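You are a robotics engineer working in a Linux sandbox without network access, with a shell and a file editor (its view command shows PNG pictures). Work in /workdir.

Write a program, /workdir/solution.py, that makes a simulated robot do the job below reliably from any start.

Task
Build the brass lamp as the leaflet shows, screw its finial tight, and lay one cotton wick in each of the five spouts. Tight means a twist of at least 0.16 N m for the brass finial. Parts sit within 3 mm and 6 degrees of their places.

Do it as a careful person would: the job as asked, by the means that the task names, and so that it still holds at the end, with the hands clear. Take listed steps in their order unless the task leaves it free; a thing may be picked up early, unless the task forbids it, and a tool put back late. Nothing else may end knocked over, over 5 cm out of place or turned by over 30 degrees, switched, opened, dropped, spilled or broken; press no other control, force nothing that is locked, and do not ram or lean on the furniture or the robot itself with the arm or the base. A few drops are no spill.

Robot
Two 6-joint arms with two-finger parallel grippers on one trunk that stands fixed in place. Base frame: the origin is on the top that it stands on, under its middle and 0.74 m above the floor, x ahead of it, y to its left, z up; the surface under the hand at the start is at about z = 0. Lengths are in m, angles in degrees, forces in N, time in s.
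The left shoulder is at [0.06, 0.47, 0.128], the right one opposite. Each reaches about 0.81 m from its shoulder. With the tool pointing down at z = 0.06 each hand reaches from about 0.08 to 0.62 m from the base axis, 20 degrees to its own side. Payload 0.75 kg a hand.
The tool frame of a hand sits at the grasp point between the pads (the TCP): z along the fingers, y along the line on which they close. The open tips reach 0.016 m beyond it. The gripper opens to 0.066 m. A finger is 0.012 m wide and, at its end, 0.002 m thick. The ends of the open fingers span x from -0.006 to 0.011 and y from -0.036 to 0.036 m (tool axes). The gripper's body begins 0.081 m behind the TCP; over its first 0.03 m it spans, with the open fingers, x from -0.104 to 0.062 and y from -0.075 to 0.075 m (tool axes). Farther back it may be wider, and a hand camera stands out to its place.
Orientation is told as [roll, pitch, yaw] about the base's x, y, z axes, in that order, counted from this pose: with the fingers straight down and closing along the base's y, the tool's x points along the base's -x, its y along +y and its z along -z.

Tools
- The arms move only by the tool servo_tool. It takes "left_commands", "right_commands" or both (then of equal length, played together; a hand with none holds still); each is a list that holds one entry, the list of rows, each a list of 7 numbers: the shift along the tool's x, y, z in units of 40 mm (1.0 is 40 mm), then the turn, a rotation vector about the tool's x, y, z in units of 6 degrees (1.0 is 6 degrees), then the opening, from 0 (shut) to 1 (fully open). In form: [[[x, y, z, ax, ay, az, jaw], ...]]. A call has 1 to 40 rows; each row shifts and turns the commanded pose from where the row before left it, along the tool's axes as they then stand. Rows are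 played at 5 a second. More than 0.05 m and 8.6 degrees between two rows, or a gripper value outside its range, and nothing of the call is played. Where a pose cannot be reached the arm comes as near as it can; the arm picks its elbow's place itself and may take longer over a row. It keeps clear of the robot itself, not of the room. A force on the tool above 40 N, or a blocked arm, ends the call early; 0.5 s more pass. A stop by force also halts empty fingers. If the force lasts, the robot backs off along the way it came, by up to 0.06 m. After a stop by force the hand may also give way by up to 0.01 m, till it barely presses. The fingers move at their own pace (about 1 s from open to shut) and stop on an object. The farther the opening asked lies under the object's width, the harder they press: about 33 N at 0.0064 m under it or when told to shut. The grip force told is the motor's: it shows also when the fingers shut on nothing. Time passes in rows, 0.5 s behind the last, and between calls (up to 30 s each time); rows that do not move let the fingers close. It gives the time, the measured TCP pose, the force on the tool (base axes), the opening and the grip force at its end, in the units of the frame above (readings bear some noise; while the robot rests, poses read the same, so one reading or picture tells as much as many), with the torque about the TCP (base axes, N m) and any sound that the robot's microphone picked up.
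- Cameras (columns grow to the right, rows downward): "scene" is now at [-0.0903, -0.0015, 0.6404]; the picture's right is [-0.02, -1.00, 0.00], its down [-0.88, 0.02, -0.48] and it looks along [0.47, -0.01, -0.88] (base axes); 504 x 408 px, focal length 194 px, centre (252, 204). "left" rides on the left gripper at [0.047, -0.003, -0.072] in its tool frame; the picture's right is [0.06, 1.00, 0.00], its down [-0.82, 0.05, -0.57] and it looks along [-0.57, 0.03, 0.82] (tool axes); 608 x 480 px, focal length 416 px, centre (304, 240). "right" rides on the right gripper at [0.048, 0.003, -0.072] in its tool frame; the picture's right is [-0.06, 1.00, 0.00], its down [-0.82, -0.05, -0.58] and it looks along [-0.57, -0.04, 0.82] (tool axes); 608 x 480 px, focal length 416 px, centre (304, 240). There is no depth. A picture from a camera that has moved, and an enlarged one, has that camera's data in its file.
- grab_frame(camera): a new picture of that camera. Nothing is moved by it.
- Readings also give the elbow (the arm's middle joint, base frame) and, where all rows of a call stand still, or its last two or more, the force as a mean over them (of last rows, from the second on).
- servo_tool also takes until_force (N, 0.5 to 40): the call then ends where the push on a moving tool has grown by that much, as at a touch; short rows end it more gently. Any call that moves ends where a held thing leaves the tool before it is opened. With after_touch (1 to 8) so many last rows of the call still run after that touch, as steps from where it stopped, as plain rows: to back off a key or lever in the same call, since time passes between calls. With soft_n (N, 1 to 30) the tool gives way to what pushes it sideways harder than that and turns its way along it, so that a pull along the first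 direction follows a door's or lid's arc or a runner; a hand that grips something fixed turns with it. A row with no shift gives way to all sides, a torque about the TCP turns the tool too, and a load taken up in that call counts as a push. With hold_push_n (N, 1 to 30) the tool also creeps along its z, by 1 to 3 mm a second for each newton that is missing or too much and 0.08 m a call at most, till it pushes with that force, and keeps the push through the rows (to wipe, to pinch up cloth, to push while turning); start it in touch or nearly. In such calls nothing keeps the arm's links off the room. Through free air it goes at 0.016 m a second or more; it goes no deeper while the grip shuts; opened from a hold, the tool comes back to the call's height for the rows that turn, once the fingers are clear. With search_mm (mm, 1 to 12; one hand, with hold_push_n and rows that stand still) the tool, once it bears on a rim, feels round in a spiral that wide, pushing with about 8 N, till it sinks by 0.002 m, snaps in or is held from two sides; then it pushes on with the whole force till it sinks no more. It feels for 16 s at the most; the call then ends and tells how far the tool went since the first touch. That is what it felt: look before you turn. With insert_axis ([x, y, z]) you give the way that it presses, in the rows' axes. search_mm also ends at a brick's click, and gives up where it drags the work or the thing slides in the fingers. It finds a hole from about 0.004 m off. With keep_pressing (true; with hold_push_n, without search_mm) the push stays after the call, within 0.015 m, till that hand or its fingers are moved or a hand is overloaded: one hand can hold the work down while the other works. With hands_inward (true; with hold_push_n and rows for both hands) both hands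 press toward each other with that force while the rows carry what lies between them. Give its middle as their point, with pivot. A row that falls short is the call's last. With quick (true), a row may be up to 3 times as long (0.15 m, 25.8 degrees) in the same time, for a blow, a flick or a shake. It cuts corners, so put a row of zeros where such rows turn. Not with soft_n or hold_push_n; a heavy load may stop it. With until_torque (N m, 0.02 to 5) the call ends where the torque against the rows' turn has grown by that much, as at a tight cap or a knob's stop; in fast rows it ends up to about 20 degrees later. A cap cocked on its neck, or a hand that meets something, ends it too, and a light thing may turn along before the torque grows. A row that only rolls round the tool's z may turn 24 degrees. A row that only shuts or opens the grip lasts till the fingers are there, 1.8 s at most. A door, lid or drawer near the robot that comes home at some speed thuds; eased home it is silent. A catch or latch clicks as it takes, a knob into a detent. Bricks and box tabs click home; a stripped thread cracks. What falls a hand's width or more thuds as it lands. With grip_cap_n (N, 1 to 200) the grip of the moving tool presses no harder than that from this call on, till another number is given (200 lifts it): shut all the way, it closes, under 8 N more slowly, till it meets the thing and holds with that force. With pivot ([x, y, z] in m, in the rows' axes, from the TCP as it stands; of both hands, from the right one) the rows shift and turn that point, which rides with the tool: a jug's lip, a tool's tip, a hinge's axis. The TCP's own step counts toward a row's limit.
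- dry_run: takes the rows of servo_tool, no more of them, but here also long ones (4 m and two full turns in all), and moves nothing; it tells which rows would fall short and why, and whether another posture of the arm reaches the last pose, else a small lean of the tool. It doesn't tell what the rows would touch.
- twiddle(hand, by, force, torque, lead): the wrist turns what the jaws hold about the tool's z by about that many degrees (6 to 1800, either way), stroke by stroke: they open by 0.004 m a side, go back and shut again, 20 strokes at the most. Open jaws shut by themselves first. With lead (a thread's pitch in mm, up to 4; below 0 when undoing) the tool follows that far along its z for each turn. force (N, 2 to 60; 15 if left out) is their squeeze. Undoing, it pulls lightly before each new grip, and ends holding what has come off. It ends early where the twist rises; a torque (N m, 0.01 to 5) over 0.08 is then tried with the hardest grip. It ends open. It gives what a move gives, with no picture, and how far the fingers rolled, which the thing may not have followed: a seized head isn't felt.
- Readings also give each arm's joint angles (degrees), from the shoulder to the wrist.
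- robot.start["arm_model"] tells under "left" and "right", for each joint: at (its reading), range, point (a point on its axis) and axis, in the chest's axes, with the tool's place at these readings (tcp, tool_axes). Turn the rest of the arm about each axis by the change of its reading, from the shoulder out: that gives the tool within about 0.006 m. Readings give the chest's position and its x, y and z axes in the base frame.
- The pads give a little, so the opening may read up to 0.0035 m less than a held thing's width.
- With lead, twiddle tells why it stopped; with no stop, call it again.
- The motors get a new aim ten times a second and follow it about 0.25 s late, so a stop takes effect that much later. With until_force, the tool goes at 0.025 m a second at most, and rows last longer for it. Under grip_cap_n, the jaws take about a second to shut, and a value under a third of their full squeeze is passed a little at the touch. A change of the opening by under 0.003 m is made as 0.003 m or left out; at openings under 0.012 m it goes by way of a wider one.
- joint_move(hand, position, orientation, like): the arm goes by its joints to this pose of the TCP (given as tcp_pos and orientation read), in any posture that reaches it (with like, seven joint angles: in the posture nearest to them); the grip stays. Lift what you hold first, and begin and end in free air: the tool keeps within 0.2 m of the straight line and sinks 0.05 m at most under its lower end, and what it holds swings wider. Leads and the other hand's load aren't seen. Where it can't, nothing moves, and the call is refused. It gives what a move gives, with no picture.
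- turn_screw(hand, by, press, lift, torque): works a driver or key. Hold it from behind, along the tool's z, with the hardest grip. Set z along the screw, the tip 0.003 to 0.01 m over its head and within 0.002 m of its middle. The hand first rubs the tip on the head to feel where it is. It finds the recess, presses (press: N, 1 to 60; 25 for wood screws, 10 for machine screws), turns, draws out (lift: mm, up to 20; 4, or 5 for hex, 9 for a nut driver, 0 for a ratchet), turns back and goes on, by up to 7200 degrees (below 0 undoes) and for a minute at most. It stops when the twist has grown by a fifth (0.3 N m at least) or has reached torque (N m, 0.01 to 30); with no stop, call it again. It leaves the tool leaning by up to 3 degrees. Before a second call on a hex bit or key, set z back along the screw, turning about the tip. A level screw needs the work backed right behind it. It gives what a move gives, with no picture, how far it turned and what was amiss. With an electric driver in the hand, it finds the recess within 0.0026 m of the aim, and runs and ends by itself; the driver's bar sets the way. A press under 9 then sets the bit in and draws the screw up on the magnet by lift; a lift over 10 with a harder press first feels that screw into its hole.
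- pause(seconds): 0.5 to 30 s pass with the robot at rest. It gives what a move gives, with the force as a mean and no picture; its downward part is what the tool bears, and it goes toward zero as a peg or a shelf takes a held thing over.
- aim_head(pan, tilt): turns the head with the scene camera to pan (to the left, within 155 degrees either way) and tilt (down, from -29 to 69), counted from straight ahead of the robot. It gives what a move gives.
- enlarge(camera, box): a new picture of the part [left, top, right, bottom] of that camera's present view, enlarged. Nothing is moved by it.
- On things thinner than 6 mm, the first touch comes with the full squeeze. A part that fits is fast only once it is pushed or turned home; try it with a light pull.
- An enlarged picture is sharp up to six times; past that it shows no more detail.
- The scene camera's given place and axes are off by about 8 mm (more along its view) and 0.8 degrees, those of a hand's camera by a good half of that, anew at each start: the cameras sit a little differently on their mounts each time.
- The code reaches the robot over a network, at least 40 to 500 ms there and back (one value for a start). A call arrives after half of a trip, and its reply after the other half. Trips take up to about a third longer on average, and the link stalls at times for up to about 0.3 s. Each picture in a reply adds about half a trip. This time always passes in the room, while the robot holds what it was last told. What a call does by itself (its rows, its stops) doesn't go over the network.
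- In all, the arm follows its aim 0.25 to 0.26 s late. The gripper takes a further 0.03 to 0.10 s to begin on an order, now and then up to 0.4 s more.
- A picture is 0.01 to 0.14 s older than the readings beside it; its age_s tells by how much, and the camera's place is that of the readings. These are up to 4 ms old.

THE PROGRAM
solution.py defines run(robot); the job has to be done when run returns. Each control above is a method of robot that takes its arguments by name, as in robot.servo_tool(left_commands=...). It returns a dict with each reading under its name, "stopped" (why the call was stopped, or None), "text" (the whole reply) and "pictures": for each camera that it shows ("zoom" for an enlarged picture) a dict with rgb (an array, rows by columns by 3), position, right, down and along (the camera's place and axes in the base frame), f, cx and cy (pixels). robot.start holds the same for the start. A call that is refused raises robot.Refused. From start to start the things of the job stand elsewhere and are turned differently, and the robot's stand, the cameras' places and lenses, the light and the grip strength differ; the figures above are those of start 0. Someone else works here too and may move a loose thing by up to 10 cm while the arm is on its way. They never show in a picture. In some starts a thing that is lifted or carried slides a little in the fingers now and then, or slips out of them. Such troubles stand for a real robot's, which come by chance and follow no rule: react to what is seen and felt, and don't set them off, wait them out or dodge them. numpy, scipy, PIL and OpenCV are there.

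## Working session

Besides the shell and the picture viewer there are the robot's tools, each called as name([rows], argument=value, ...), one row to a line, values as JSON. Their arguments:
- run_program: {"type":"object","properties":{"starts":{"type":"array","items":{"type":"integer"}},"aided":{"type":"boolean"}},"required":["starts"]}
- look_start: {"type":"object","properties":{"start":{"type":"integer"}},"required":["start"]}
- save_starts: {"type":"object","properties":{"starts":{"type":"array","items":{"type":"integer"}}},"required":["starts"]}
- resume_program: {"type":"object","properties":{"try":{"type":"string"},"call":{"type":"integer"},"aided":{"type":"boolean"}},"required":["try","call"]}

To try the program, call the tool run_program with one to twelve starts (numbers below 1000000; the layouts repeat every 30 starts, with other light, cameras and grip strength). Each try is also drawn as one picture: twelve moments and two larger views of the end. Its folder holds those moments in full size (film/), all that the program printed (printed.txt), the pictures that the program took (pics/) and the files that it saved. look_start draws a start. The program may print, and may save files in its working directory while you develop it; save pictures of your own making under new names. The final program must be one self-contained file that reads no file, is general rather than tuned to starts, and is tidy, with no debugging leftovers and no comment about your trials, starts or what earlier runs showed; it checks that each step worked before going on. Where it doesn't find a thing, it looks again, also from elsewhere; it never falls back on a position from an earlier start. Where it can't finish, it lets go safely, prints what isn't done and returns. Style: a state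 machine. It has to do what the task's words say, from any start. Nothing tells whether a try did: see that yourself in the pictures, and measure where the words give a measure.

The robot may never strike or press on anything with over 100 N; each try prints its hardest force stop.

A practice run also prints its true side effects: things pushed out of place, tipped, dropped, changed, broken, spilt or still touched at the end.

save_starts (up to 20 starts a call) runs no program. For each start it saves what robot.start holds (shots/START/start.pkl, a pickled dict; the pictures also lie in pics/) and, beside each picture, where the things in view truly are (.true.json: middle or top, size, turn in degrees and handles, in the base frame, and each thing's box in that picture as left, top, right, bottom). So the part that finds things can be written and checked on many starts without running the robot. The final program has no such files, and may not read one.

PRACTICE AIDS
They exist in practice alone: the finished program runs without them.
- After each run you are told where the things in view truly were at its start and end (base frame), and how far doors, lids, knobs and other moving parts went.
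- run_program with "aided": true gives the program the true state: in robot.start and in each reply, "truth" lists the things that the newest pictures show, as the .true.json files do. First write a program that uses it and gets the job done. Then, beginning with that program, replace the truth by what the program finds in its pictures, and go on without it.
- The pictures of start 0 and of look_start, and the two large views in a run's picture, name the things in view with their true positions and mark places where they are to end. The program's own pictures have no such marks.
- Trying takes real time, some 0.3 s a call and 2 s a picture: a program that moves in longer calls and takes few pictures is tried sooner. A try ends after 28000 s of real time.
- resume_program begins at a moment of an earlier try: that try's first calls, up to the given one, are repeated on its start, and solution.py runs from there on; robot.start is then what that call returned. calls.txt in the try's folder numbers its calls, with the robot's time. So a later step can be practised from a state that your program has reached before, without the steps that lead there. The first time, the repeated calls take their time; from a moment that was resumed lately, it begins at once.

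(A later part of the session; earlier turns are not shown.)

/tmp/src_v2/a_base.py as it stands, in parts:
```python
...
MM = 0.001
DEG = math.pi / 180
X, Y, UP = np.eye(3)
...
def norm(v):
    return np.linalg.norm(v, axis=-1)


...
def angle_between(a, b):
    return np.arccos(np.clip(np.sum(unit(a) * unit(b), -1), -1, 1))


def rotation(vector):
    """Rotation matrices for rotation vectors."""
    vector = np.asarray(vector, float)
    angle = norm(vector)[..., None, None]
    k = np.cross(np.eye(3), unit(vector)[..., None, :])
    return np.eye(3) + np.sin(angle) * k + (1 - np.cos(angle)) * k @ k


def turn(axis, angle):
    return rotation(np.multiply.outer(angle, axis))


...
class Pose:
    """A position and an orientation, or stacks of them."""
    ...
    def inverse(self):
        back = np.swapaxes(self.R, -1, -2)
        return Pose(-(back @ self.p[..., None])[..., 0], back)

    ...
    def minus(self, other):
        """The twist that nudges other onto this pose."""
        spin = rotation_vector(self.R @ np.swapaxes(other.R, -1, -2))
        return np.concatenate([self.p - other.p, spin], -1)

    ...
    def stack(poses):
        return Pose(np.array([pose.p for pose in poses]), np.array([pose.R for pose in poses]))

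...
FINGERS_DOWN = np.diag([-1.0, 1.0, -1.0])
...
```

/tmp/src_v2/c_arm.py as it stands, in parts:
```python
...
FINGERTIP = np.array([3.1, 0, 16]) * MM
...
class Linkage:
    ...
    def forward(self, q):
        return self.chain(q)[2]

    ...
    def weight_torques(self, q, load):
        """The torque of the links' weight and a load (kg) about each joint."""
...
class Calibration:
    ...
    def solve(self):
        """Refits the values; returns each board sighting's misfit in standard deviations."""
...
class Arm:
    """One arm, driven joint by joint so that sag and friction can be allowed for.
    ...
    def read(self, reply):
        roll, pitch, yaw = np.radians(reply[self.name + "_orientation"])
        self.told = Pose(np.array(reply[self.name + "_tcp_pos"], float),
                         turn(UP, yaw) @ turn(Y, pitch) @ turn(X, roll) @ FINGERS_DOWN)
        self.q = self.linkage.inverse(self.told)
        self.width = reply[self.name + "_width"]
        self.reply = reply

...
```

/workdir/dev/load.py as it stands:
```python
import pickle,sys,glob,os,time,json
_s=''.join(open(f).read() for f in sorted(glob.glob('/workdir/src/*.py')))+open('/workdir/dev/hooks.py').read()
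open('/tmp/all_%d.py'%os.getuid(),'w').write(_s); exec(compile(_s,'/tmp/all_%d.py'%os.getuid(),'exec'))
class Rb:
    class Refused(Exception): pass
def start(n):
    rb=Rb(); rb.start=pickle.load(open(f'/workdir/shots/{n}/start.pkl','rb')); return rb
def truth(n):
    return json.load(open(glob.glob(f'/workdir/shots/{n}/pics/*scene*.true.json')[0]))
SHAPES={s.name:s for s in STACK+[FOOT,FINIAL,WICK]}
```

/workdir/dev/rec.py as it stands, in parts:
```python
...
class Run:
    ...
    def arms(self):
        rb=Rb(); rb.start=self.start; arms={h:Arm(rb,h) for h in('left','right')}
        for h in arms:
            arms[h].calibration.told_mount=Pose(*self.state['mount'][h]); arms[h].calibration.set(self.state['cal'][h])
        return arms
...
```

View /workdir/pics/a.png

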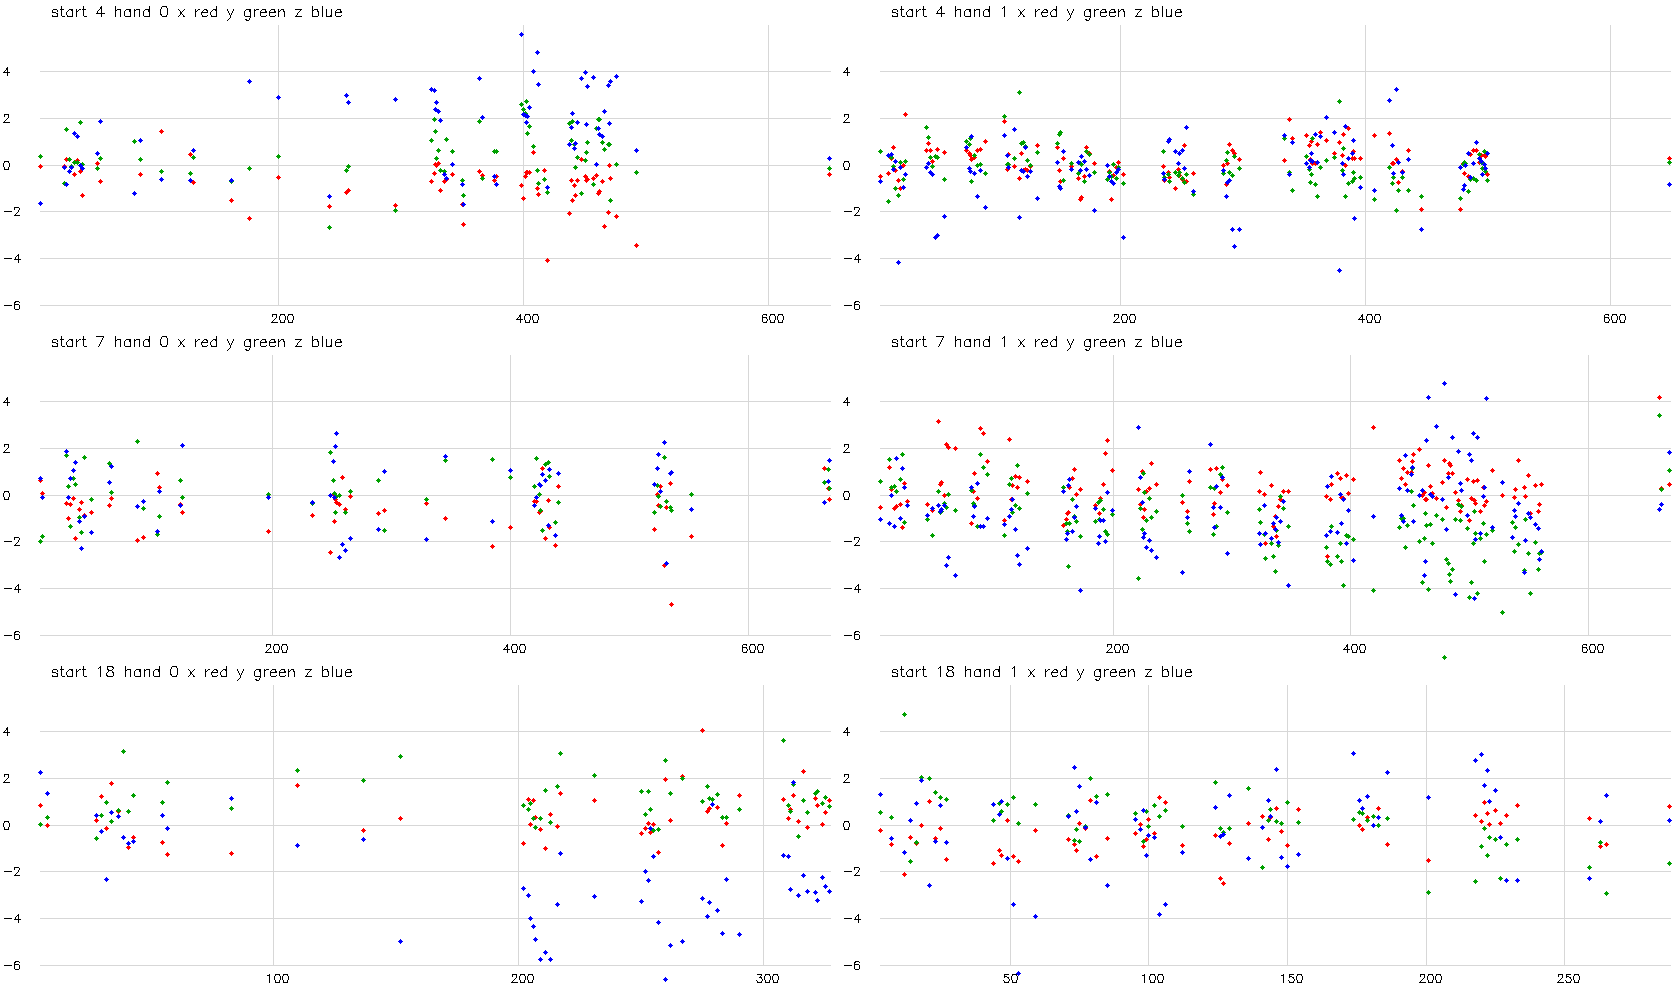

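```bash
cd /workdir; sed -n 8,10p runs/015_start7/calls.txt | cut -c1-600; cat > dev/t24.py <<'EOF'
exec(open('/workdir/dev/load.py').read())
np.set_printoptions(precision=2,suppress=True,linewidth=250,formatter={'float':lambda v:'%5.2f'%v})
SAG=np.array([0,.205,.098,.88,.34,0])*DEG; ST=np.array([.144,.526,.357,.13,.25,.22])*DEG; DR=np.array([0,.09,.026,0,0,0])*DEG
data={s:pickle.load(open(f'/workdir/runs/015_start{s}/rec.pkl','rb')) for s in (1,4,7,13,18)}
def test(f,name):
    E=[]
    for s,d in data.items():
        rb=Rb(); rb.start=d['start']; arms={h:Arm(rb,h) for h in('left','right')}; moves={k['call']:k for k in d['kept'] if k.get('kind')=='move'}; states=[(c,l) for c,l,_ in d['snaps']]
        cmd={h:None for h in arms}
        for i,(n,a,x) in enumerate(d['record'][:560],1):
            if isinstance(x,str): continue
            st=[l for c,l in states if c<i][-1]
            if n=='joint_move':
                h=a['hand']; r,p,y=np.radians(a['orientation']); cmd[h]=Pose(np.array(a['position']),turn(UP,y)@turn(Y,p)@turn(X,r)@FINGERS_DOWN)
            if n=='servo_tool':
                h='left' if 'left_commands' in a else 'right'; rows=np.array(a[h+'_commands'][0]); A=arms[h]; m=moves.get(i)
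                if cmd[h] is not None and not x['stopped']:
                    P=[cmd[h]]
                    for r in rows: P.append(f(P[-1],r))
                    cmd[h]=P[-1]; q=A.q; A.read(x)
                    if m and m['learning'] and st in('pick','calibrate_arms','lay_wick','survey','set_down'):
                        L=A.linkage; C=L.inverse(Pose.stack(P)); t=L.weight_torques(C,SHAPES[m['held']].mass if m['held'] else 0); fr=ST+DR*abs(t)
                        for c,lo,hi in zip(C,SAG*t-fr,SAG*t+fr): q=np.clip(q,c+lo,c+hi)
                        E.append(L.forward(A.q).minus(L.forward(q)))
                else: cmd[h]=None
            if 'left_tcp_pos' in x:
                for A in arms.values(): A.read(x)
    E=np.array(E); E=E[np.isfinite(E).all(1)]; print(name,len(E),np.sqrt((E[:,:3]**2).mean(0))/MM,np.sqrt((E[:,3:]**2).mean(0))/DEG)
step=lambda P,r:P@Pose(r[:3]*0.04,rotation(r[3:6]*6*DEG))
test(step,'exact')
for k in(2,3,4): test(lambda P,r:step(P,np.round(r,k)),'round %d'%k)
EOF
python dev/t24.py; python - <<'EOF'
import pickle
d=pickle.load(open('/workdir/runs/015_start7/rec.pkl','rb'))
print(d['record'][463][2]['text'][:1500])
EOF
```

```text
8 10.4 s enlarge
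9 11.0 s enlarge
10 11.5 s enlarge
exact 516 [ 0.99  1.40  1.86] [ 0.31  0.19  0.19]
round 2 516 [ 3.93  4.99  4.24] [ 0.54  0.53  0.40]
round 3 516 [ 1.13  1.42  1.95] [ 0.31  0.19  0.19]
round 4 516 [ 0.99  1.40  1.87] [ 0.31  0.19  0.19]
time: 948.5
left_tcp_pos: [0.275, -0.089, 0.0323]
left_orientation: [-8.5, -10.1, -0.5]
left_contact_force: [-3.5, 9.2, -1.1]
left_mean force: [-3.6, 9.53, -0.61]
left_moment: [-0.15, -0.13, -0.03]
left_width: 0.0218
left_grip_force: 0.0
left_joint angles: [71.1, 48.5, 0.0, 52.1, -7.0, 68.1, 71.8]
left_elbow: [0.1451, 0.2199, 0.2819]
right_tcp_pos: [0.3731, -0.4163, 0.2946]
right_orientation: [-0.1, -19.3, 9.8]
right_contact_force: [1.9, 0.1, 0.2]
right_mean force: [1.16, 0.21, 0.2]
right_moment: [0.01, -0.01, -0.02]
right_width: 0.0138
right_grip_force: 0.0
right_joint angles: [9.7, -19.4, 0.0, 99.3, 0.0, 80.9, -0.1]
right_elbow: [0.017, -0.477, 0.431]
left joints allow a turn about the tool's z of: [240.0, -100.0]
chest position: [0.0001, -0.0, 0.1279]
chest axes: [[1.0, 0.0, 0.0], [0.0, 1.0, 0.0], [0.0, 0.0, 1.0]]
head pan, tilt: [19.9, 56.8]
```

```bash
cd /workdir; cat > dev/t25.py <<'EOF'
exec(open('/workdir/dev/load.py').read()); sys.path.insert(0,'/workdir/dev'); from plot import *
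np.set_printoptions(precision=2,suppress=True,linewidth=250,formatter={'float':lambda v:'%5.2f'%v})
M=pickle.load(open('/tmp/moves.pkl','rb')); rb=start(0); arms={h:Arm(rb,h) for h in('left','right')}
SAG=np.array([0,.205,.098,.88,.34,0])*DEG; ST=np.array([.144,.526,.357,.13,.25,.22])*DEG; DR=np.array([0,.09,.026,0,0,0])*DEG
D=[]
for m in M:
    if not m['free'] or m['state'] in('screw','start_finial') or (m['state']=='thread' and norm(m['C'][-1]-m['C'][0])<25*DEG and m['still']!=2): continue
    L=arms[m['h']].linkage; q=m['q0']; mass=SHAPES[m['held']].mass if m['held'] else 0
    t=L.weight_torques(m['C'],mass); f=ST+DR*abs(t)
    for c,lo,hi in zip(m['C'],SAG*t-f,SAG*t+f): q=np.clip(q,c+lo,c+hi)
    P=L.forward(m['C']); m['e']=L.forward(m['q1']).minus(L.forward(q)); m['P']=P; m['pred']=L.forward(q).minus(P[-1]); D.append(m)
for m in D:
    if m['s']==int(sys.argv[1]) and m['h']==sys.argv[2] and int(sys.argv[3])<=m['call']<=int(sys.argv[4]):
        P=m['P']; s=np.diff(P.p,axis=0); s=s[norm(s)>1e-7]
        print('%3d %-8s n%2d still %d'%(m['call'],m['state'][:8],len(P.p)-1,m['still']),'e',m['e'][:3]/MM,m['e'][3:]/DEG,'move',np.clip((P.p[-1]-P.p[0])/MM,-99,99),'last',s[-1]/MM,'pred',m['pred'][:3]/MM)
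EOF
python dev/t25.py 4 right 320 480
```

```text
325 pick     n12 still 1 e [-0.70  1.03  3.24] [ 0.32 -0.04 -0.17] move [62.64 -72.38 -99.00] last [ 3.75 -3.98 -6.44] pred [-2.10 -2.73 -5.67]
327 pick     n 6 still 1 e [-0.36  1.96  3.20] [ 0.52  0.03 -0.28] move [14.52 -6.82 -43.10] last [ 1.24 -0.57 -3.41] pred [-1.87  0.05 -1.53]
328 pick     n 6 still 2 e [ 0.01  1.45  2.39] [ 0.53 -0.13 -0.29] move [ 4.39 -2.89 -13.60] last [ 0.51 -0.54 -1.63] pred [-1.82  0.05 -1.52]
329 pick     n 3 still 2 e [-0.02  0.27  2.66] [-0.11  0.02  0.12] move [-0.62  0.93 19.86] last [-0.62  0.93 19.86] pred [-1.77 -0.90 -17.75]
330 pick     n 3 still 2 e [ 0.07  0.60  2.31] [ 0.21 -0.16 -0.37] move [ 0.25 -1.79 -20.09] last [ 0.25 -1.79 -20.09] pred [-1.61 -0.04 -1.51]
332 pick     n 5 still 0 e [-1.11 -0.26  1.89] [ 0.25  0.24  0.05] move [ 0.76  5.67 65.59] last [-0.03 -0.22  3.39] pred [-2.99 -4.35 -24.47]
335 thread   n15 still 1 e [-0.71 -0.30 -0.41] [-0.13  0.01 -0.01] move [-19.14 99.00 99.00] last [ 1.23  4.48 -2.50] pred [ 0.24  0.48 -10.19]
337 thread   n 4 still 2 e [-0.64  1.08 -0.58] [ 0.07 -0.03 -0.33] move [ 0.23 -7.86 10.06] last [-0.33  0.42 -3.43] pred [ 0.04  7.46 -28.79]
342 thread   n 4 still 2 e [-0.41  0.60  0.01] [ 0.18 -0.05 -0.11] move [ 1.17  7.52 -24.95] last [-0.43 -0.35 -1.86] pred [-1.55  0.72 -10.03]
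350 pick     n19 still 1 e [-1.71 -0.65 -0.83] [ 0.27 -0.15 -0.29] move [99.00 -99.00 -1.77] last [-2.84 -6.76 -1.34] pred [ 3.03  0.89 -7.68]
351 pick     n 2 still 1 e [-2.55 -1.29 -1.70] [ 0.15  0.23 -0.21] move [-0.50  1.56  7.48] last [-0.50  1.56  7.48] pred [ 2.37 -0.23 -12.00]
364 thread   n15 still 1 e [-0.27  1.85  3.69] [ 0.70 -0.30 -0.06] move [-99.00 99.00 10.02] last [-8.95  8.51  2.43] pred [ 0.09 -1.48 -8.86]
366 thread   n14 still 1 e [-0.45 -0.59  2.03] [ 0.33 -0.01 -0.02] move [98.65 -71.21 -8.44] last [10.04  1.37 -7.23] pred [-0.23 -0.15 -2.75]
376 choose   n17 still 1 e [-0.68  0.59 -0.49] [ 0.38  0.11 -0.12] move [55.63 -99.00 -6.30] last [-2.60 -7.49 -1.12] pred [ 2.89  1.78 -7.59]
378 pick     n 2 still 1 e [-0.49  0.56 -0.82] [ 0.25 -0.04 -0.02] move [-0.89  0.35  1.31] last [-0.89  0.35  1.31] pred [ 2.89  0.17 -8.28]
398 pick     n29 still 1 e [-0.86  2.60  5.61] [ 0.75 -0.33 -0.27] move [-99.00 99.00 -99.00] last [-2.39  8.02  6.11] pred [-1.81 -5.59 -23.20]
400 pick     n 7 still 1 e [-1.42  2.38  2.17] [ 0.64 -0.15 -0.20] move [-23.91 -2.78 -59.63] last [-1.54 -0.15 -2.93] pred [ 1.66 -1.39 -2.23]
401 pick     n 6 still 2 e [-0.48  2.21  2.12] [ 0.52  0.02  0.03] move [-7.31 -1.55 -12.62] last [-0.88 -0.35 -1.55] pred [ 1.63 -1.37 -2.16]
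402 pick     n 3 still 2 e [-0.30  2.73  1.82] [ 0.36 -0.16 -0.28] move [ 1.14  2.57 17.23] last [ 1.14  2.57 17.23] pred [-1.09 -3.86 -18.90]
403 pick     n 3 still 2 e [-0.31  1.33  2.07] [ 0.51 -0.15 -0.26] move [ 0.92 -1.56 -1.02] last [ 0.92 -1.56 -1.02] pred [-2.40 -2.81 -18.32]
405 pick     n 5 still 0 e [-0.31  1.66  2.44] [ 0.45  0.07 -0.03] move [ 1.09  1.30 44.06] last [-0.05 -0.12  3.34] pred [-3.10 -4.24 -22.66]
408 lay_wick n21 still 1 e [ 0.53  0.81  4.00] [ 0.75 -0.30 -0.30] move [80.23 99.00 99.00] last [-2.03  3.45 -8.34] pred [ 1.03 -1.96 -11.18]
411 lay_wick n 4 still 2 e [-1.02 -0.24  4.83] [ 0.67 -0.25 -0.02] move [-6.41 -5.10 15.00] last [-1.74  0.90 -3.55] pred [ 4.48  3.59 -32.01]
412 lay_wick n 3 still 2 e [-1.27 -0.79  3.46] [ 0.18  0.04  0.15] move [ 3.59  7.02 -24.84] last [ 3.59  7.02 -24.84] pred [ 1.64 -0.97 -10.81]
417 lay_wick n 4 still 0 e [-0.25 -0.64  8.20] [ 1.07 -0.58 -0.24] move [ 8.31 -25.66 55.12] last [ 0.99 -2.19  2.78] pred [ 2.83  5.38 -36.99]
419 pick     n19 still 1 e [-4.10 -1.18 -0.95] [ 0.16  0.06 -0.03] move [99.00 -99.00 17.30] last [-4.22 -8.86 -1.51] pred [ 4.47  2.05 -7.18]
437 pick     n27 still 1 e [-2.10  1.77  0.87] [ 0.55 -0.17 -0.09] move [-99.00 99.00 -99.00] last [-4.81  1.56 -2.63] pred [ 1.38 -0.83 -0.23]
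439 pick     n 7 still 1 e [-0.68  1.06  1.61] [ 0.60 -0.11 -0.14] move [-9.88 -1.65 -43.96] last [-0.71 -0.28 -3.01] pred [ 1.35 -0.67 -0.22]
440 pick     n 6 still 2 e [-1.52  1.86  2.21] [ 0.57 -0.27 -0.04] move [-3.75 -0.67 -14.49] last [-0.49 -0.16 -1.78] pred [ 1.33 -0.61 -0.23]
441 pick     n 3 still 2 e [-0.89  0.88  0.69] [ 0.30  0.09 -0.07] move [-0.19 -0.65 -0.86] last [-0.19 -0.65 -0.86] pred [ 0.09  0.91 -0.36]
442 pick     n 3 still 2 e [-1.32 -0.10  0.92] [-0.07  0.10 -0.41] move [ 1.72  0.54  9.58] last [ 1.72  0.54  9.58] pred [-1.20 -0.55 -10.26]
444 pick     n 5 still 0 e [-0.65  0.33  1.82] [ 0.32  0.10 -0.26] move [ 2.78  3.29 43.01] last [ 0.00 -0.09  3.37] pred [-3.05 -4.67 -16.48]
447 lay_wick n29 still 1 e [ 0.24 -1.23  3.72] [ 0.35 -0.17  0.03] move [77.39 99.00 99.00] last [-2.18  2.40 -4.81] pred [ 0.95 -0.50 -9.07]
450 lay_wick n 5 still 2 e [-0.48  0.17  3.97] [ 0.51  0.12 -0.35] move [-6.16 -3.68  9.16] last [-0.85  0.74 -2.29] pred [ 2.53  4.08 -28.07]
451 lay_wick n 3 still 2 e [-0.68  0.54  1.76] [ 0.30 -0.22 -0.15] move [ 1.81  6.05 -29.20] last [ 1.81  6.05 -29.20] pred [ 0.92 -0.54 -3.96]
452 lay_wick n 3 still 2 e [-0.61  0.98  3.35] [ 0.57 -0.12 -0.13] move [ 1.03 -3.52 36.30] last [ 1.03 -3.52 36.30] pred [ 0.42  3.94 -33.85]
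457 lay_wick n 4 still 0 e [-0.58 -0.84  3.74] [ 0.56  0.05 -0.17] move [-0.60 -17.10 60.48] last [-0.22 -1.34  3.63] pred [ 0.85  6.00 -32.30]
459 pick     n29 still 1 e [-0.47  1.54  0.00] [ 0.69 -0.22 -0.02] move [-47.10 -99.00 -99.00] last [-3.16 -4.13 -4.34] pred [-0.03 -0.29 -0.28]
461 pick     n 6 still 1 e [-1.22  1.95  1.54] [ 0.53 -0.44 -0.18] move [-20.66  0.13 -38.12] last [-1.75 -0.15 -3.16] pred [ 1.48 -0.73 -0.20]
462 pick     n 6 still 2 e [-1.15  1.94  1.31] [ 0.66 -0.05  0.16] move [-5.87 -0.57 -12.78] last [-0.64 -0.13 -1.53] pred [ 1.47 -0.65 -0.18]
464 pick     n 5 still 0 e [-0.71  0.96  1.22] [ 0.31 -0.24 -0.45] move [ 3.14  4.50 49.87] last [-0.01 -0.06  3.35] pred [-3.40 -4.27 -14.35]
466 lay_wick n20 still 1 e [-2.65  0.67  2.30] [ 0.34  0.08 -0.35] move [99.00 99.00 99.00] last [-1.27  5.26 -7.94] pred [ 1.61 -1.21 -8.68]
469 lay_wick n 4 still 2 e [-2.04  0.88  3.39] [ 0.55 -0.05 -0.00] move [-3.67 -5.99  8.18] last [-0.72  0.45 -3.75] pred [ 2.77  3.78 -26.35]
470 lay_wick n 3 still 2 e [-0.04  0.90  1.78] [ 0.38 -0.14 -0.50] move [ 2.26  5.23 -24.95] last [ 2.26  5.23 -24.95] pred [-0.59  0.13 -3.59]
471 lay_wick n 3 still 2 e [-0.56 -1.54  3.60] [ 0.42  0.14 -0.25] move [-1.69 -4.65 24.45] last [-1.69 -4.65 24.45] pred [ 1.42  5.32 -26.16]
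476 lay_wick n 4 still 0 e [-2.19  0.02  3.80] [ 0.40  0.13  0.07] move [-1.50 -11.93 38.61] last [-0.23 -1.29  3.59] pred [ 1.52  5.55 -30.51]
```

```bash
cd /workdir; cat > dev/t26.py <<'EOF'
exec(open('/workdir/dev/load.py').read())
np.set_printoptions(precision=3,suppress=True,linewidth=250)
M=pickle.load(open('/tmp/moves.pkl','rb')); rb=start(0); arms={h:Arm(rb,h) for h in('left','right')}
seqs={}; last={}
for m in M:
    key=(m['s'],m['h']); fresh=key not in last or np.abs(last[key]-m['C'][0]).max()>1e-6; last[key]=m['C'][-1]
    seqs.setdefault(key,[])
    if fresh: seqs[key].append(None)
    if not m['free'] or m['state'] in('screw','start_finial') or (m['state']=='thread' and norm(m['C'][-1]-m['C'][0])<25*DEG and m['still']!=2): continue
    L=arms[m['h']].linkage; C=m['C'][-8:]; mass=SHAPES[m['held']].mass if m['held'] else 0
    q=m['q0'] if len(m['C'])<=8 else C[0]
    T=L.forward(m['q1']); J=np.array([L.forward(m['q1']+1e-5*e).minus(T)/1e-5 for e in np.eye(6)]).T
    S=np.eye(6); S[:3,3:]=np.cross(np.eye(3),T.p).T*-1; S[:3,3:]=np.array([np.cross(e,T.p) for e in np.eye(3)]).T   # world twist -> tool twist
    F=np.eye(6); F[:3,3:]=np.array([np.cross(e,T.R@FINGERTIP) for e in np.eye(3)]).T
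    seqs[key].append(dict(C=C,q0=q,q1=m['q1'],t=L.weight_torques(C,mass),t0=L.weight_torques(C,0),J=J,Ji=np.linalg.solve(J,S),JS=np.linalg.solve(S,J),F=F@J,small=len(m['C'])<=8))
def replay(SAG,ST,DR,g,gw,off=0):
    E=[];K=[]
    for seq in seqs.values():
        w=np.zeros(6)
        for m in seq:
            if m is None: G=np.zeros(6); continue
            d=m['Ji']@G; q=m['q0']; f=ST+DR*np.abs(m['t'])+w; mid=m['C']+d+SAG*m['t']+off
            for lo,hi in zip(mid-f,mid+f): q=np.clip(q,lo,hi)
            r=m['q1']-q; E.append(m['F']@r); K.append(m['small']); r=np.clip(r,-2*DEG,2*DEG)
            way=np.where(q<=lo+1e-9,1,np.where(q>=hi-1e-9,-1,0))
            G=G+g*(m['JS']@r); w=w-gw*way*r
    return np.array(E),np.array(K)
def rep(name,*a):
    E,K=replay(*a); print(name,'rms',np.sqrt((E[:,:3]**2).mean(0))/MM,'pct',np.percentile(norm(E[:,:3])/MM,[50,75,90,97]),'small',np.percentile(norm(E[K,:3])/MM,[50,75,90,97]))
SAG=np.array([0,.205,.098,.88,.34,0])*DEG; ST=np.array([.144,.526,.357,.13,.25,.22])*DEG; DR=np.array([0,.09,.026,0,0,0])*DEG
for g in(0,.2,.35,.5,.7): rep('g %.2f'%g,SAG,ST,DR,g,0)
for gw in(.03,.08): rep('gw %.2f'%gw,SAG,ST,DR,.35,gw)
def un(x): return np.r_[0,x[:4],0]*DEG,x[4:10]*DEG,np.r_[0,x[10:12],0,0,0]*DEG,x[12],x[13]
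def fun(x):
    E,_=replay(*un(x)); return np.c_[E[:,:3]/MM,E[:,3:]/DEG*2].ravel()
x=least_squares(fun,np.r_[SAG[1:5]/DEG,ST/DEG,DR[1:3]/DEG,.35,.03],loss='soft_l1',f_scale=1.5,diff_step=1e-2,max_nfev=12).x
print(x); rep('fit',*un(x))
EOF
time python dev/t26.py
```

```text
g 0.00 rms [0.996 1.329 2.021] pct [1.831 2.858 3.958 5.457] small [1.782 2.803 3.802 4.973]
g 0.20 rms [0.879 0.987 1.532] pct [1.49  2.135 2.982 4.158] small [1.279 1.834 2.577 3.34 ]
g 0.35 rms [0.917 1.016 1.529] pct [1.486 2.123 3.149 4.377] small [1.235 1.8   2.486 3.359]
g 0.50 rms [0.965 1.058 1.549] pct [1.511 2.184 3.253 4.344] small [1.246 1.819 2.441 3.464]
g 0.70 rms [1.039 1.129 1.611] pct [1.629 2.345 3.378 4.557] small [1.312 1.92  2.694 3.586]
gw 0.03 rms [0.912 0.998 1.494] pct [1.443 2.132 3.06  4.229] small [1.233 1.717 2.4   3.434]
gw 0.08 rms [0.951 1.018 1.529] pct [1.471 2.217 3.119 4.279] small [1.276 1.801 2.525 3.414]
[ 0.191  0.118  0.948  0.417  0.129  0.528  0.407  0.082  0.179  0.141  0.089 -0.006  0.196  0.013]
fit rms [0.866 0.935 1.44 ] pct [1.347 2.059 2.84  3.933] small [1.202 1.733 2.394 3.23 ]
real	0m14.026s
user	0m14.871s
sys	0m0.104s
```

```bash
cd /workdir; cat > dev/t27.py <<'EOF'
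exec(open('/workdir/dev/load.py').read())
np.set_printoptions(precision=2,suppress=True,linewidth=250,formatter={'float':lambda v:'%5.2f'%v})
s=sys.argv[1]; d=pickle.load(open(f'/workdir/runs/{s}/rec.pkl','rb')); rb=Rb(); rb.start=d['start']; arms={h:Arm(rb,h) for h in('left','right')}
moves={k['call']:k for k in d['kept'] if k.get('kind')=='move'}
for i,(n,a,x) in enumerate(d['record'],1):
    if isinstance(x,str) or n not in('servo_tool','pause') or not int(sys.argv[2])<=i<=int(sys.argv[3]): continue
    if n=='servo_tool': h='left' if 'left_commands' in a else 'right'
    A=arms[h]; A.read(x); m=moves.get(i)
    T={t['name'].split()[-1]:t for t in x.get('truth') or []}; fi,fo=T.get('finial'),T.get('foot')
    if len(sys.argv)>4 and not (x[h+'_grip_force']>5 and (m or x['stopped'])): continue
    print(i,n[:5],len(a[h+'_commands'][0]) if n=='servo_tool' else '','STOP' if x['stopped'] else '    ','M',np.array(x[h+'_moment']),'Max %.2f'%(-np.array(x[h+'_moment'])@A.told.axis),'F',np.array(x[h+'_contact_force']).round(0),'w %.1f g %.0f'%(A.width/MM,x[h+'_grip_force']),'yaw %.0f tilt %.0f'%(math.atan2(*A.told.R[1::-1,1])/DEG,angle_between(A.told.axis,-UP)/DEG),
       'lag',(A.q-m['command'])[3:]/DEG if m else '', fi and fo and 'fin %d rel %d z%d foot %d %s t%d'%(fi['yaw'],(fi['yaw']-fo['yaw'])%360,fi['centre'][2]*1000,fo['yaw'],fo['centre'][:2],fo['tilt']))
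EOF
python dev/t27.py 015_start4 505 651 1
```

```text
510 servo 5      M [ 0.21  0.11  0.03] Max 0.04 F [ 6.00 -10.00  4.00] w 23.7 g 20 yaw 30 tilt 2 lag [ 0.17  0.32 -0.24] fin -39 rel 231 z269 foot 90 [0.277, 0.078] t0
511 servo 5      M [ 0.23  0.06  0.06] Max 0.07 F [ 5.00 -11.00  4.00] w 23.7 g 20 yaw 30 tilt 2 lag [ 0.22  0.32 -0.07] fin -39 rel 231 z260 foot 90 [0.277, 0.078] t0
513 servo 8      M [-0.16 -0.14 -0.02] Max -0.01 F [-6.00  9.00 -5.00] w 23.7 g 20 yaw -180 tilt 4 lag [ 0.13 -0.10  0.51] fin 111 rel 21 z260 foot 90 [0.277, 0.078] t0
515 servo 15      M [-0.20 -0.07  0.02] Max 0.02 F [ 4.00 -6.00 -1.00] w 23.7 g 20 yaw -119 tilt 6 lag [-0.14  0.32 -0.42] fin 171 rel 81 z260 foot 90 [0.277, 0.078] t0
517 servo 3      M [-0.19 -0.09  0.01] Max 0.01 F [-6.00  9.00 -7.00] w 23.7 g 20 yaw -120 tilt 5 lag [-0.09 -0.38 -0.04] fin 171 rel 81 z263 foot 90 [0.277, 0.078] t0
519 servo 9      M [ 0.02  0.05 -0.03] Max -0.03 F [ 3.00 -6.00  1.00] w 23.7 g 20 yaw 30 tilt 2 lag [-0.10  0.51  0.22] fin -39 rel 231 z269 foot 90 [0.277, 0.078] t0
521 servo 5      M [ 0.18  0.09  0.04] Max 0.05 F [ 5.00 -9.00  4.00] w 23.7 g 20 yaw 31 tilt 2 lag [ 0.19  0.61 -0.21] fin -39 rel 231 z259 foot 90 [0.277, 0.078] t0
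523 servo 8      M [-0.10 -0.13  0.00] Max 0.01 F [-5.00 11.00 -8.00] w 23.7 g 20 yaw -180 tilt 5 lag [ 0.33  0.35  0.89] fin 111 rel 21 z258 foot 90 [0.277, 0.078] t0
525 servo 15      M [-0.13 -0.04 -0.01] Max -0.01 F [ 2.00 -2.00 -2.00] w 23.7 g 20 yaw -119 tilt 6 lag [-0.01  0.12 -0.12] fin 172 rel 82 z258 foot 90 [0.277, 0.078] t0
527 servo 3      M [-0.24 -0.14  0.02] Max 0.02 F [-5.00 10.00 -7.00] w 23.7 g 20 yaw -120 tilt 6 lag [ 0.03 -0.34  0.10] fin 172 rel 82 z261 foot 90 [0.277, 0.078] t0
529 servo 9      M [ 0.13  0.14  0.01] Max 0.02 F [ 5.00 -8.00  2.00] w 23.7 g 20 yaw 30 tilt 2 lag [-0.13  0.54  0.30] fin -38 rel 232 z267 foot 90 [0.277, 0.078] t0
531 servo 5      M [ 0.14  0.16 -0.02] Max -0.01 F [ 7.00 -9.00  5.00] w 23.7 g 20 yaw 30 tilt 2 lag [-0.10  0.13  0.37] fin -38 rel 232 z260 foot 90 [0.277, 0.078] t0
533 servo 8      M [-0.12 -0.13 -0.01] Max -0.00 F [-4.00 11.00 -7.00] w 23.7 g 20 yaw -180 tilt 4 lag [ 0.16 -0.10  0.63] fin 112 rel 22 z257 foot 90 [0.277, 0.078] t0
535 servo 15      M [-0.23 -0.07  0.02] Max 0.01 F [ 6.00 -9.00  1.00] w 23.7 g 20 yaw -119 tilt 5 lag [-0.09 -0.01 -0.42] fin 172 rel 82 z258 foot 90 [0.277, 0.078] t0
537 servo 3      M [-0.21 -0.10  0.03] Max 0.03 F [-5.00  9.00 -7.00] w 23.7 g 20 yaw -119 tilt 5 lag [ 0.03 -0.60 -0.26] fin 172 rel 82 z260 foot 90 [0.277, 0.078] t0
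539 servo 9      M [ 0.17  0.13 -0.02] Max -0.01 F [ 6.00 -10.00  4.00] w 23.7 g 20 yaw 31 tilt 2 lag [-0.11  0.30  0.15] fin -38 rel 232 z266 foot 90 [0.277, 0.078] t0
541 servo 4      M [ 0.11  0.00  0.00] Max 0.00 F [ 2.00 -4.00 12.00] w 23.7 g 20 yaw 31 tilt 2 lag [-0.16  0.02  0.22] fin -38 rel 232 z260 foot 90 [0.277, 0.078] t0
543 servo 8      M [-0.20 -0.11 -0.01] Max -0.01 F [-5.00  9.00 -6.00] w 23.7 g 20 yaw -180 tilt 3 lag [ 0.18 -0.05  0.73] fin 111 rel 21 z258 foot 90 [0.277, 0.078] t0
545 servo 15      M [ 0.10  0.12  0.01] Max 0.01 F [ 6.00 -9.00  3.00] w 23.7 g 20 yaw -119 tilt 4 lag [ 0.12  0.19 -0.38] fin 172 rel 82 z259 foot 90 [0.277, 0.078] t0
547 servo 3      M [-0.19 -0.12  0.01] Max 0.01 F [-5.00  9.00 -7.00] w 23.7 g 20 yaw -119 tilt 4 lag [ 0.19 -0.52 -0.11] fin 172 rel 82 z261 foot 90 [0.277, 0.078] t0
549 servo 9      M [ 0.16  0.11 -0.03] Max -0.03 F [ 6.00 -11.00  4.00] w 23.7 g 20 yaw 31 tilt 2 lag [ 0.04  0.37  0.38] fin -38 rel 232 z268 foot 90 [0.277, 0.078] t0
551 servo 5      M [ 0.22  0.02 -0.01] Max -0.00 F [ 6.00 -10.00  4.00] w 23.7 g 20 yaw 31 tilt 2 lag [ 0.22  0.70 -0.26] fin -38 rel 232 z259 foot 90 [0.277, 0.078] t0
553 servo 8      M [-0.15 -0.18 -0.01] Max 0.00 F [-2.00  9.00 -5.00] w 23.7 g 20 yaw -180 tilt 3 lag [ 0.38 -0.36  0.72] fin 112 rel 22 z259 foot 90 [0.277, 0.078] t0
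555 servo 15      M [ 0.09  0.28  0.02] Max 0.00 F [ 7.00 -7.00  1.00] w 23.7 g 20 yaw -119 tilt 5 lag [ 0.11  0.21 -0.43] fin 172 rel 82 z254 foot 90 [0.277, 0.078] t0
557 servo 3      M [-0.34 -0.01  0.03] Max 0.02 F [-4.00 10.00 -10.00] w 23.7 g 20 yaw -119 tilt 5 lag [ 0.32 -0.73 -0.08] fin 171 rel 81 z254 foot 90 [0.277, 0.078] t0
559 servo 1      M [ 0.22  0.09 -0.04] Max -0.04 F [ 6.00 -13.00  5.00] w 23.7 g 20 yaw -119 tilt 5 lag [ 0.29  0.33  0.48] fin 171 rel 81 z254 foot 90 [0.277, 0.078] t0
565 servo 15      M [ 0.08  0.10  0.02] Max 0.02 F [ 5.00 -8.00  3.00] w 22.5 g 20 yaw -120 tilt 3 lag [ 0.25  0.36 -0.47] fin -129 rel 141 z253 foot 90 [0.277, 0.078] t0
570 servo 15      M [ 0.27  0.13  0.04] Max 0.04 F [ 6.00 -10.00  5.00] w 22.3 g 20 yaw -120 tilt 2 lag [ 0.24 -0.08 -0.58] fin -64 rel 206 z252 foot 90 [0.277, 0.078] t0
575 servo 15      M [ 0.33  0.02  0.01] Max 0.02 F [ 5.00 -9.00  2.00] w 22.5 g 20 yaw -120 tilt 3 lag [ 0.30  0.45 -0.53] fin 9 rel 279 z252 foot 90 [0.277, 0.078] t0
580 servo 15      M [ 0.32  0.09  0.01] Max 0.01 F [ 6.00 -11.00  6.00] w 22.7 g 20 yaw -120 tilt 2 lag [ 0.25 -0.14 -0.37] fin 73 rel 343 z251 foot 90 [0.277, 0.078] t0
585 servo 15      M [ 0.28 -0.12  0.04] Max 0.05 F [ 6.00 -9.00  3.00] w 23.0 g 20 yaw -120 tilt 2 lag [ 0.24 -0.24 -0.43] fin 136 rel 46 z250 foot 90 [0.277, 0.078] t0
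590 servo 15      M [ 0.22  0.08  0.02] Max 0.02 F [ 6.00 -12.00  4.00] w 23.1 g 20 yaw -120 tilt 3 lag [ 0.28 -0.04 -0.43] fin -165 rel 105 z249 foot 90 [0.276, 0.078] t0
595 servo 15      M [-0.07 -0.04  0.03] Max 0.03 F [ 4.00 -7.00  3.00] w 23.1 g 20 yaw -120 tilt 2 lag [ 0.16 -0.20 -0.32] fin 74 rel 344 z249 foot 90 [0.276, 0.078] t0
600 servo 15 STOP M [-0.16 -0.11 -0.06] Max -0.06 F [-2.00  4.00  1.00] w 23.5 g 20 yaw 119 tilt 2 lag  fin 74 rel 344 z249 foot 90 [0.276, 0.078] t0
607 servo 15 STOP M [-0.17 -0.12 -0.13] Max -0.13 F [-1.00  1.00  0.00] w 23.0 g 20 yaw 149 tilt 2 lag  fin 70 rel 340 z249 foot 90 [0.276, 0.078] t0
614 servo 15 STOP M [-0.11 -0.09 -0.15] Max -0.15 F [-2.00  4.00 -0.00] w 23.0 g 20 yaw 147 tilt 2 lag  fin 69 rel 339 z249 foot 90 [0.276, 0.078] t0
621 servo 15      M [ 0.24  0.13  0.12] Max 0.12 F [ 6.00 -9.00  4.00] w 23.8 g 20 yaw -119 tilt 3 lag [ 0.41  0.42 -0.81] fin 68 rel 339 z249 foot 89 [0.277, 0.078] t0
626 servo 15      M [ 0.21  0.12  0.11] Max 0.11 F [ 5.00 -9.00  5.00] w 23.8 g 20 yaw -119 tilt 2 lag [ 0.24  0.05 -0.92] fin 67 rel 338 z249 foot 89 [0.277, 0.078] t0
631 servo 15      M [ 0.20  0.13  0.11] Max 0.11 F [ 6.00 -9.00  5.00] w 23.8 g 20 yaw -119 tilt 3 lag [ 0.02  0.42 -1.10] fin 66 rel 338 z249 foot 88 [0.277, 0.078] t0
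636 servo 15      M [ 0.00  0.01  0.13] Max 0.13 F [ 3.00 -7.00 -0.00] w 23.7 g 20 yaw -119 tilt 2 lag [ 0.20 -0.24 -0.87] fin 65 rel 338 z249 foot 87 [0.277, 0.078] t0
641 servo 15 STOP M [ 0.18  0.01 -0.03] Max -0.02 F [-3.00 -2.00 -4.00] w 0.0 g 16 yaw -5 tilt 2 lag  fin 52 rel 338 z251 foot 74 [0.264, 0.088] t2
```

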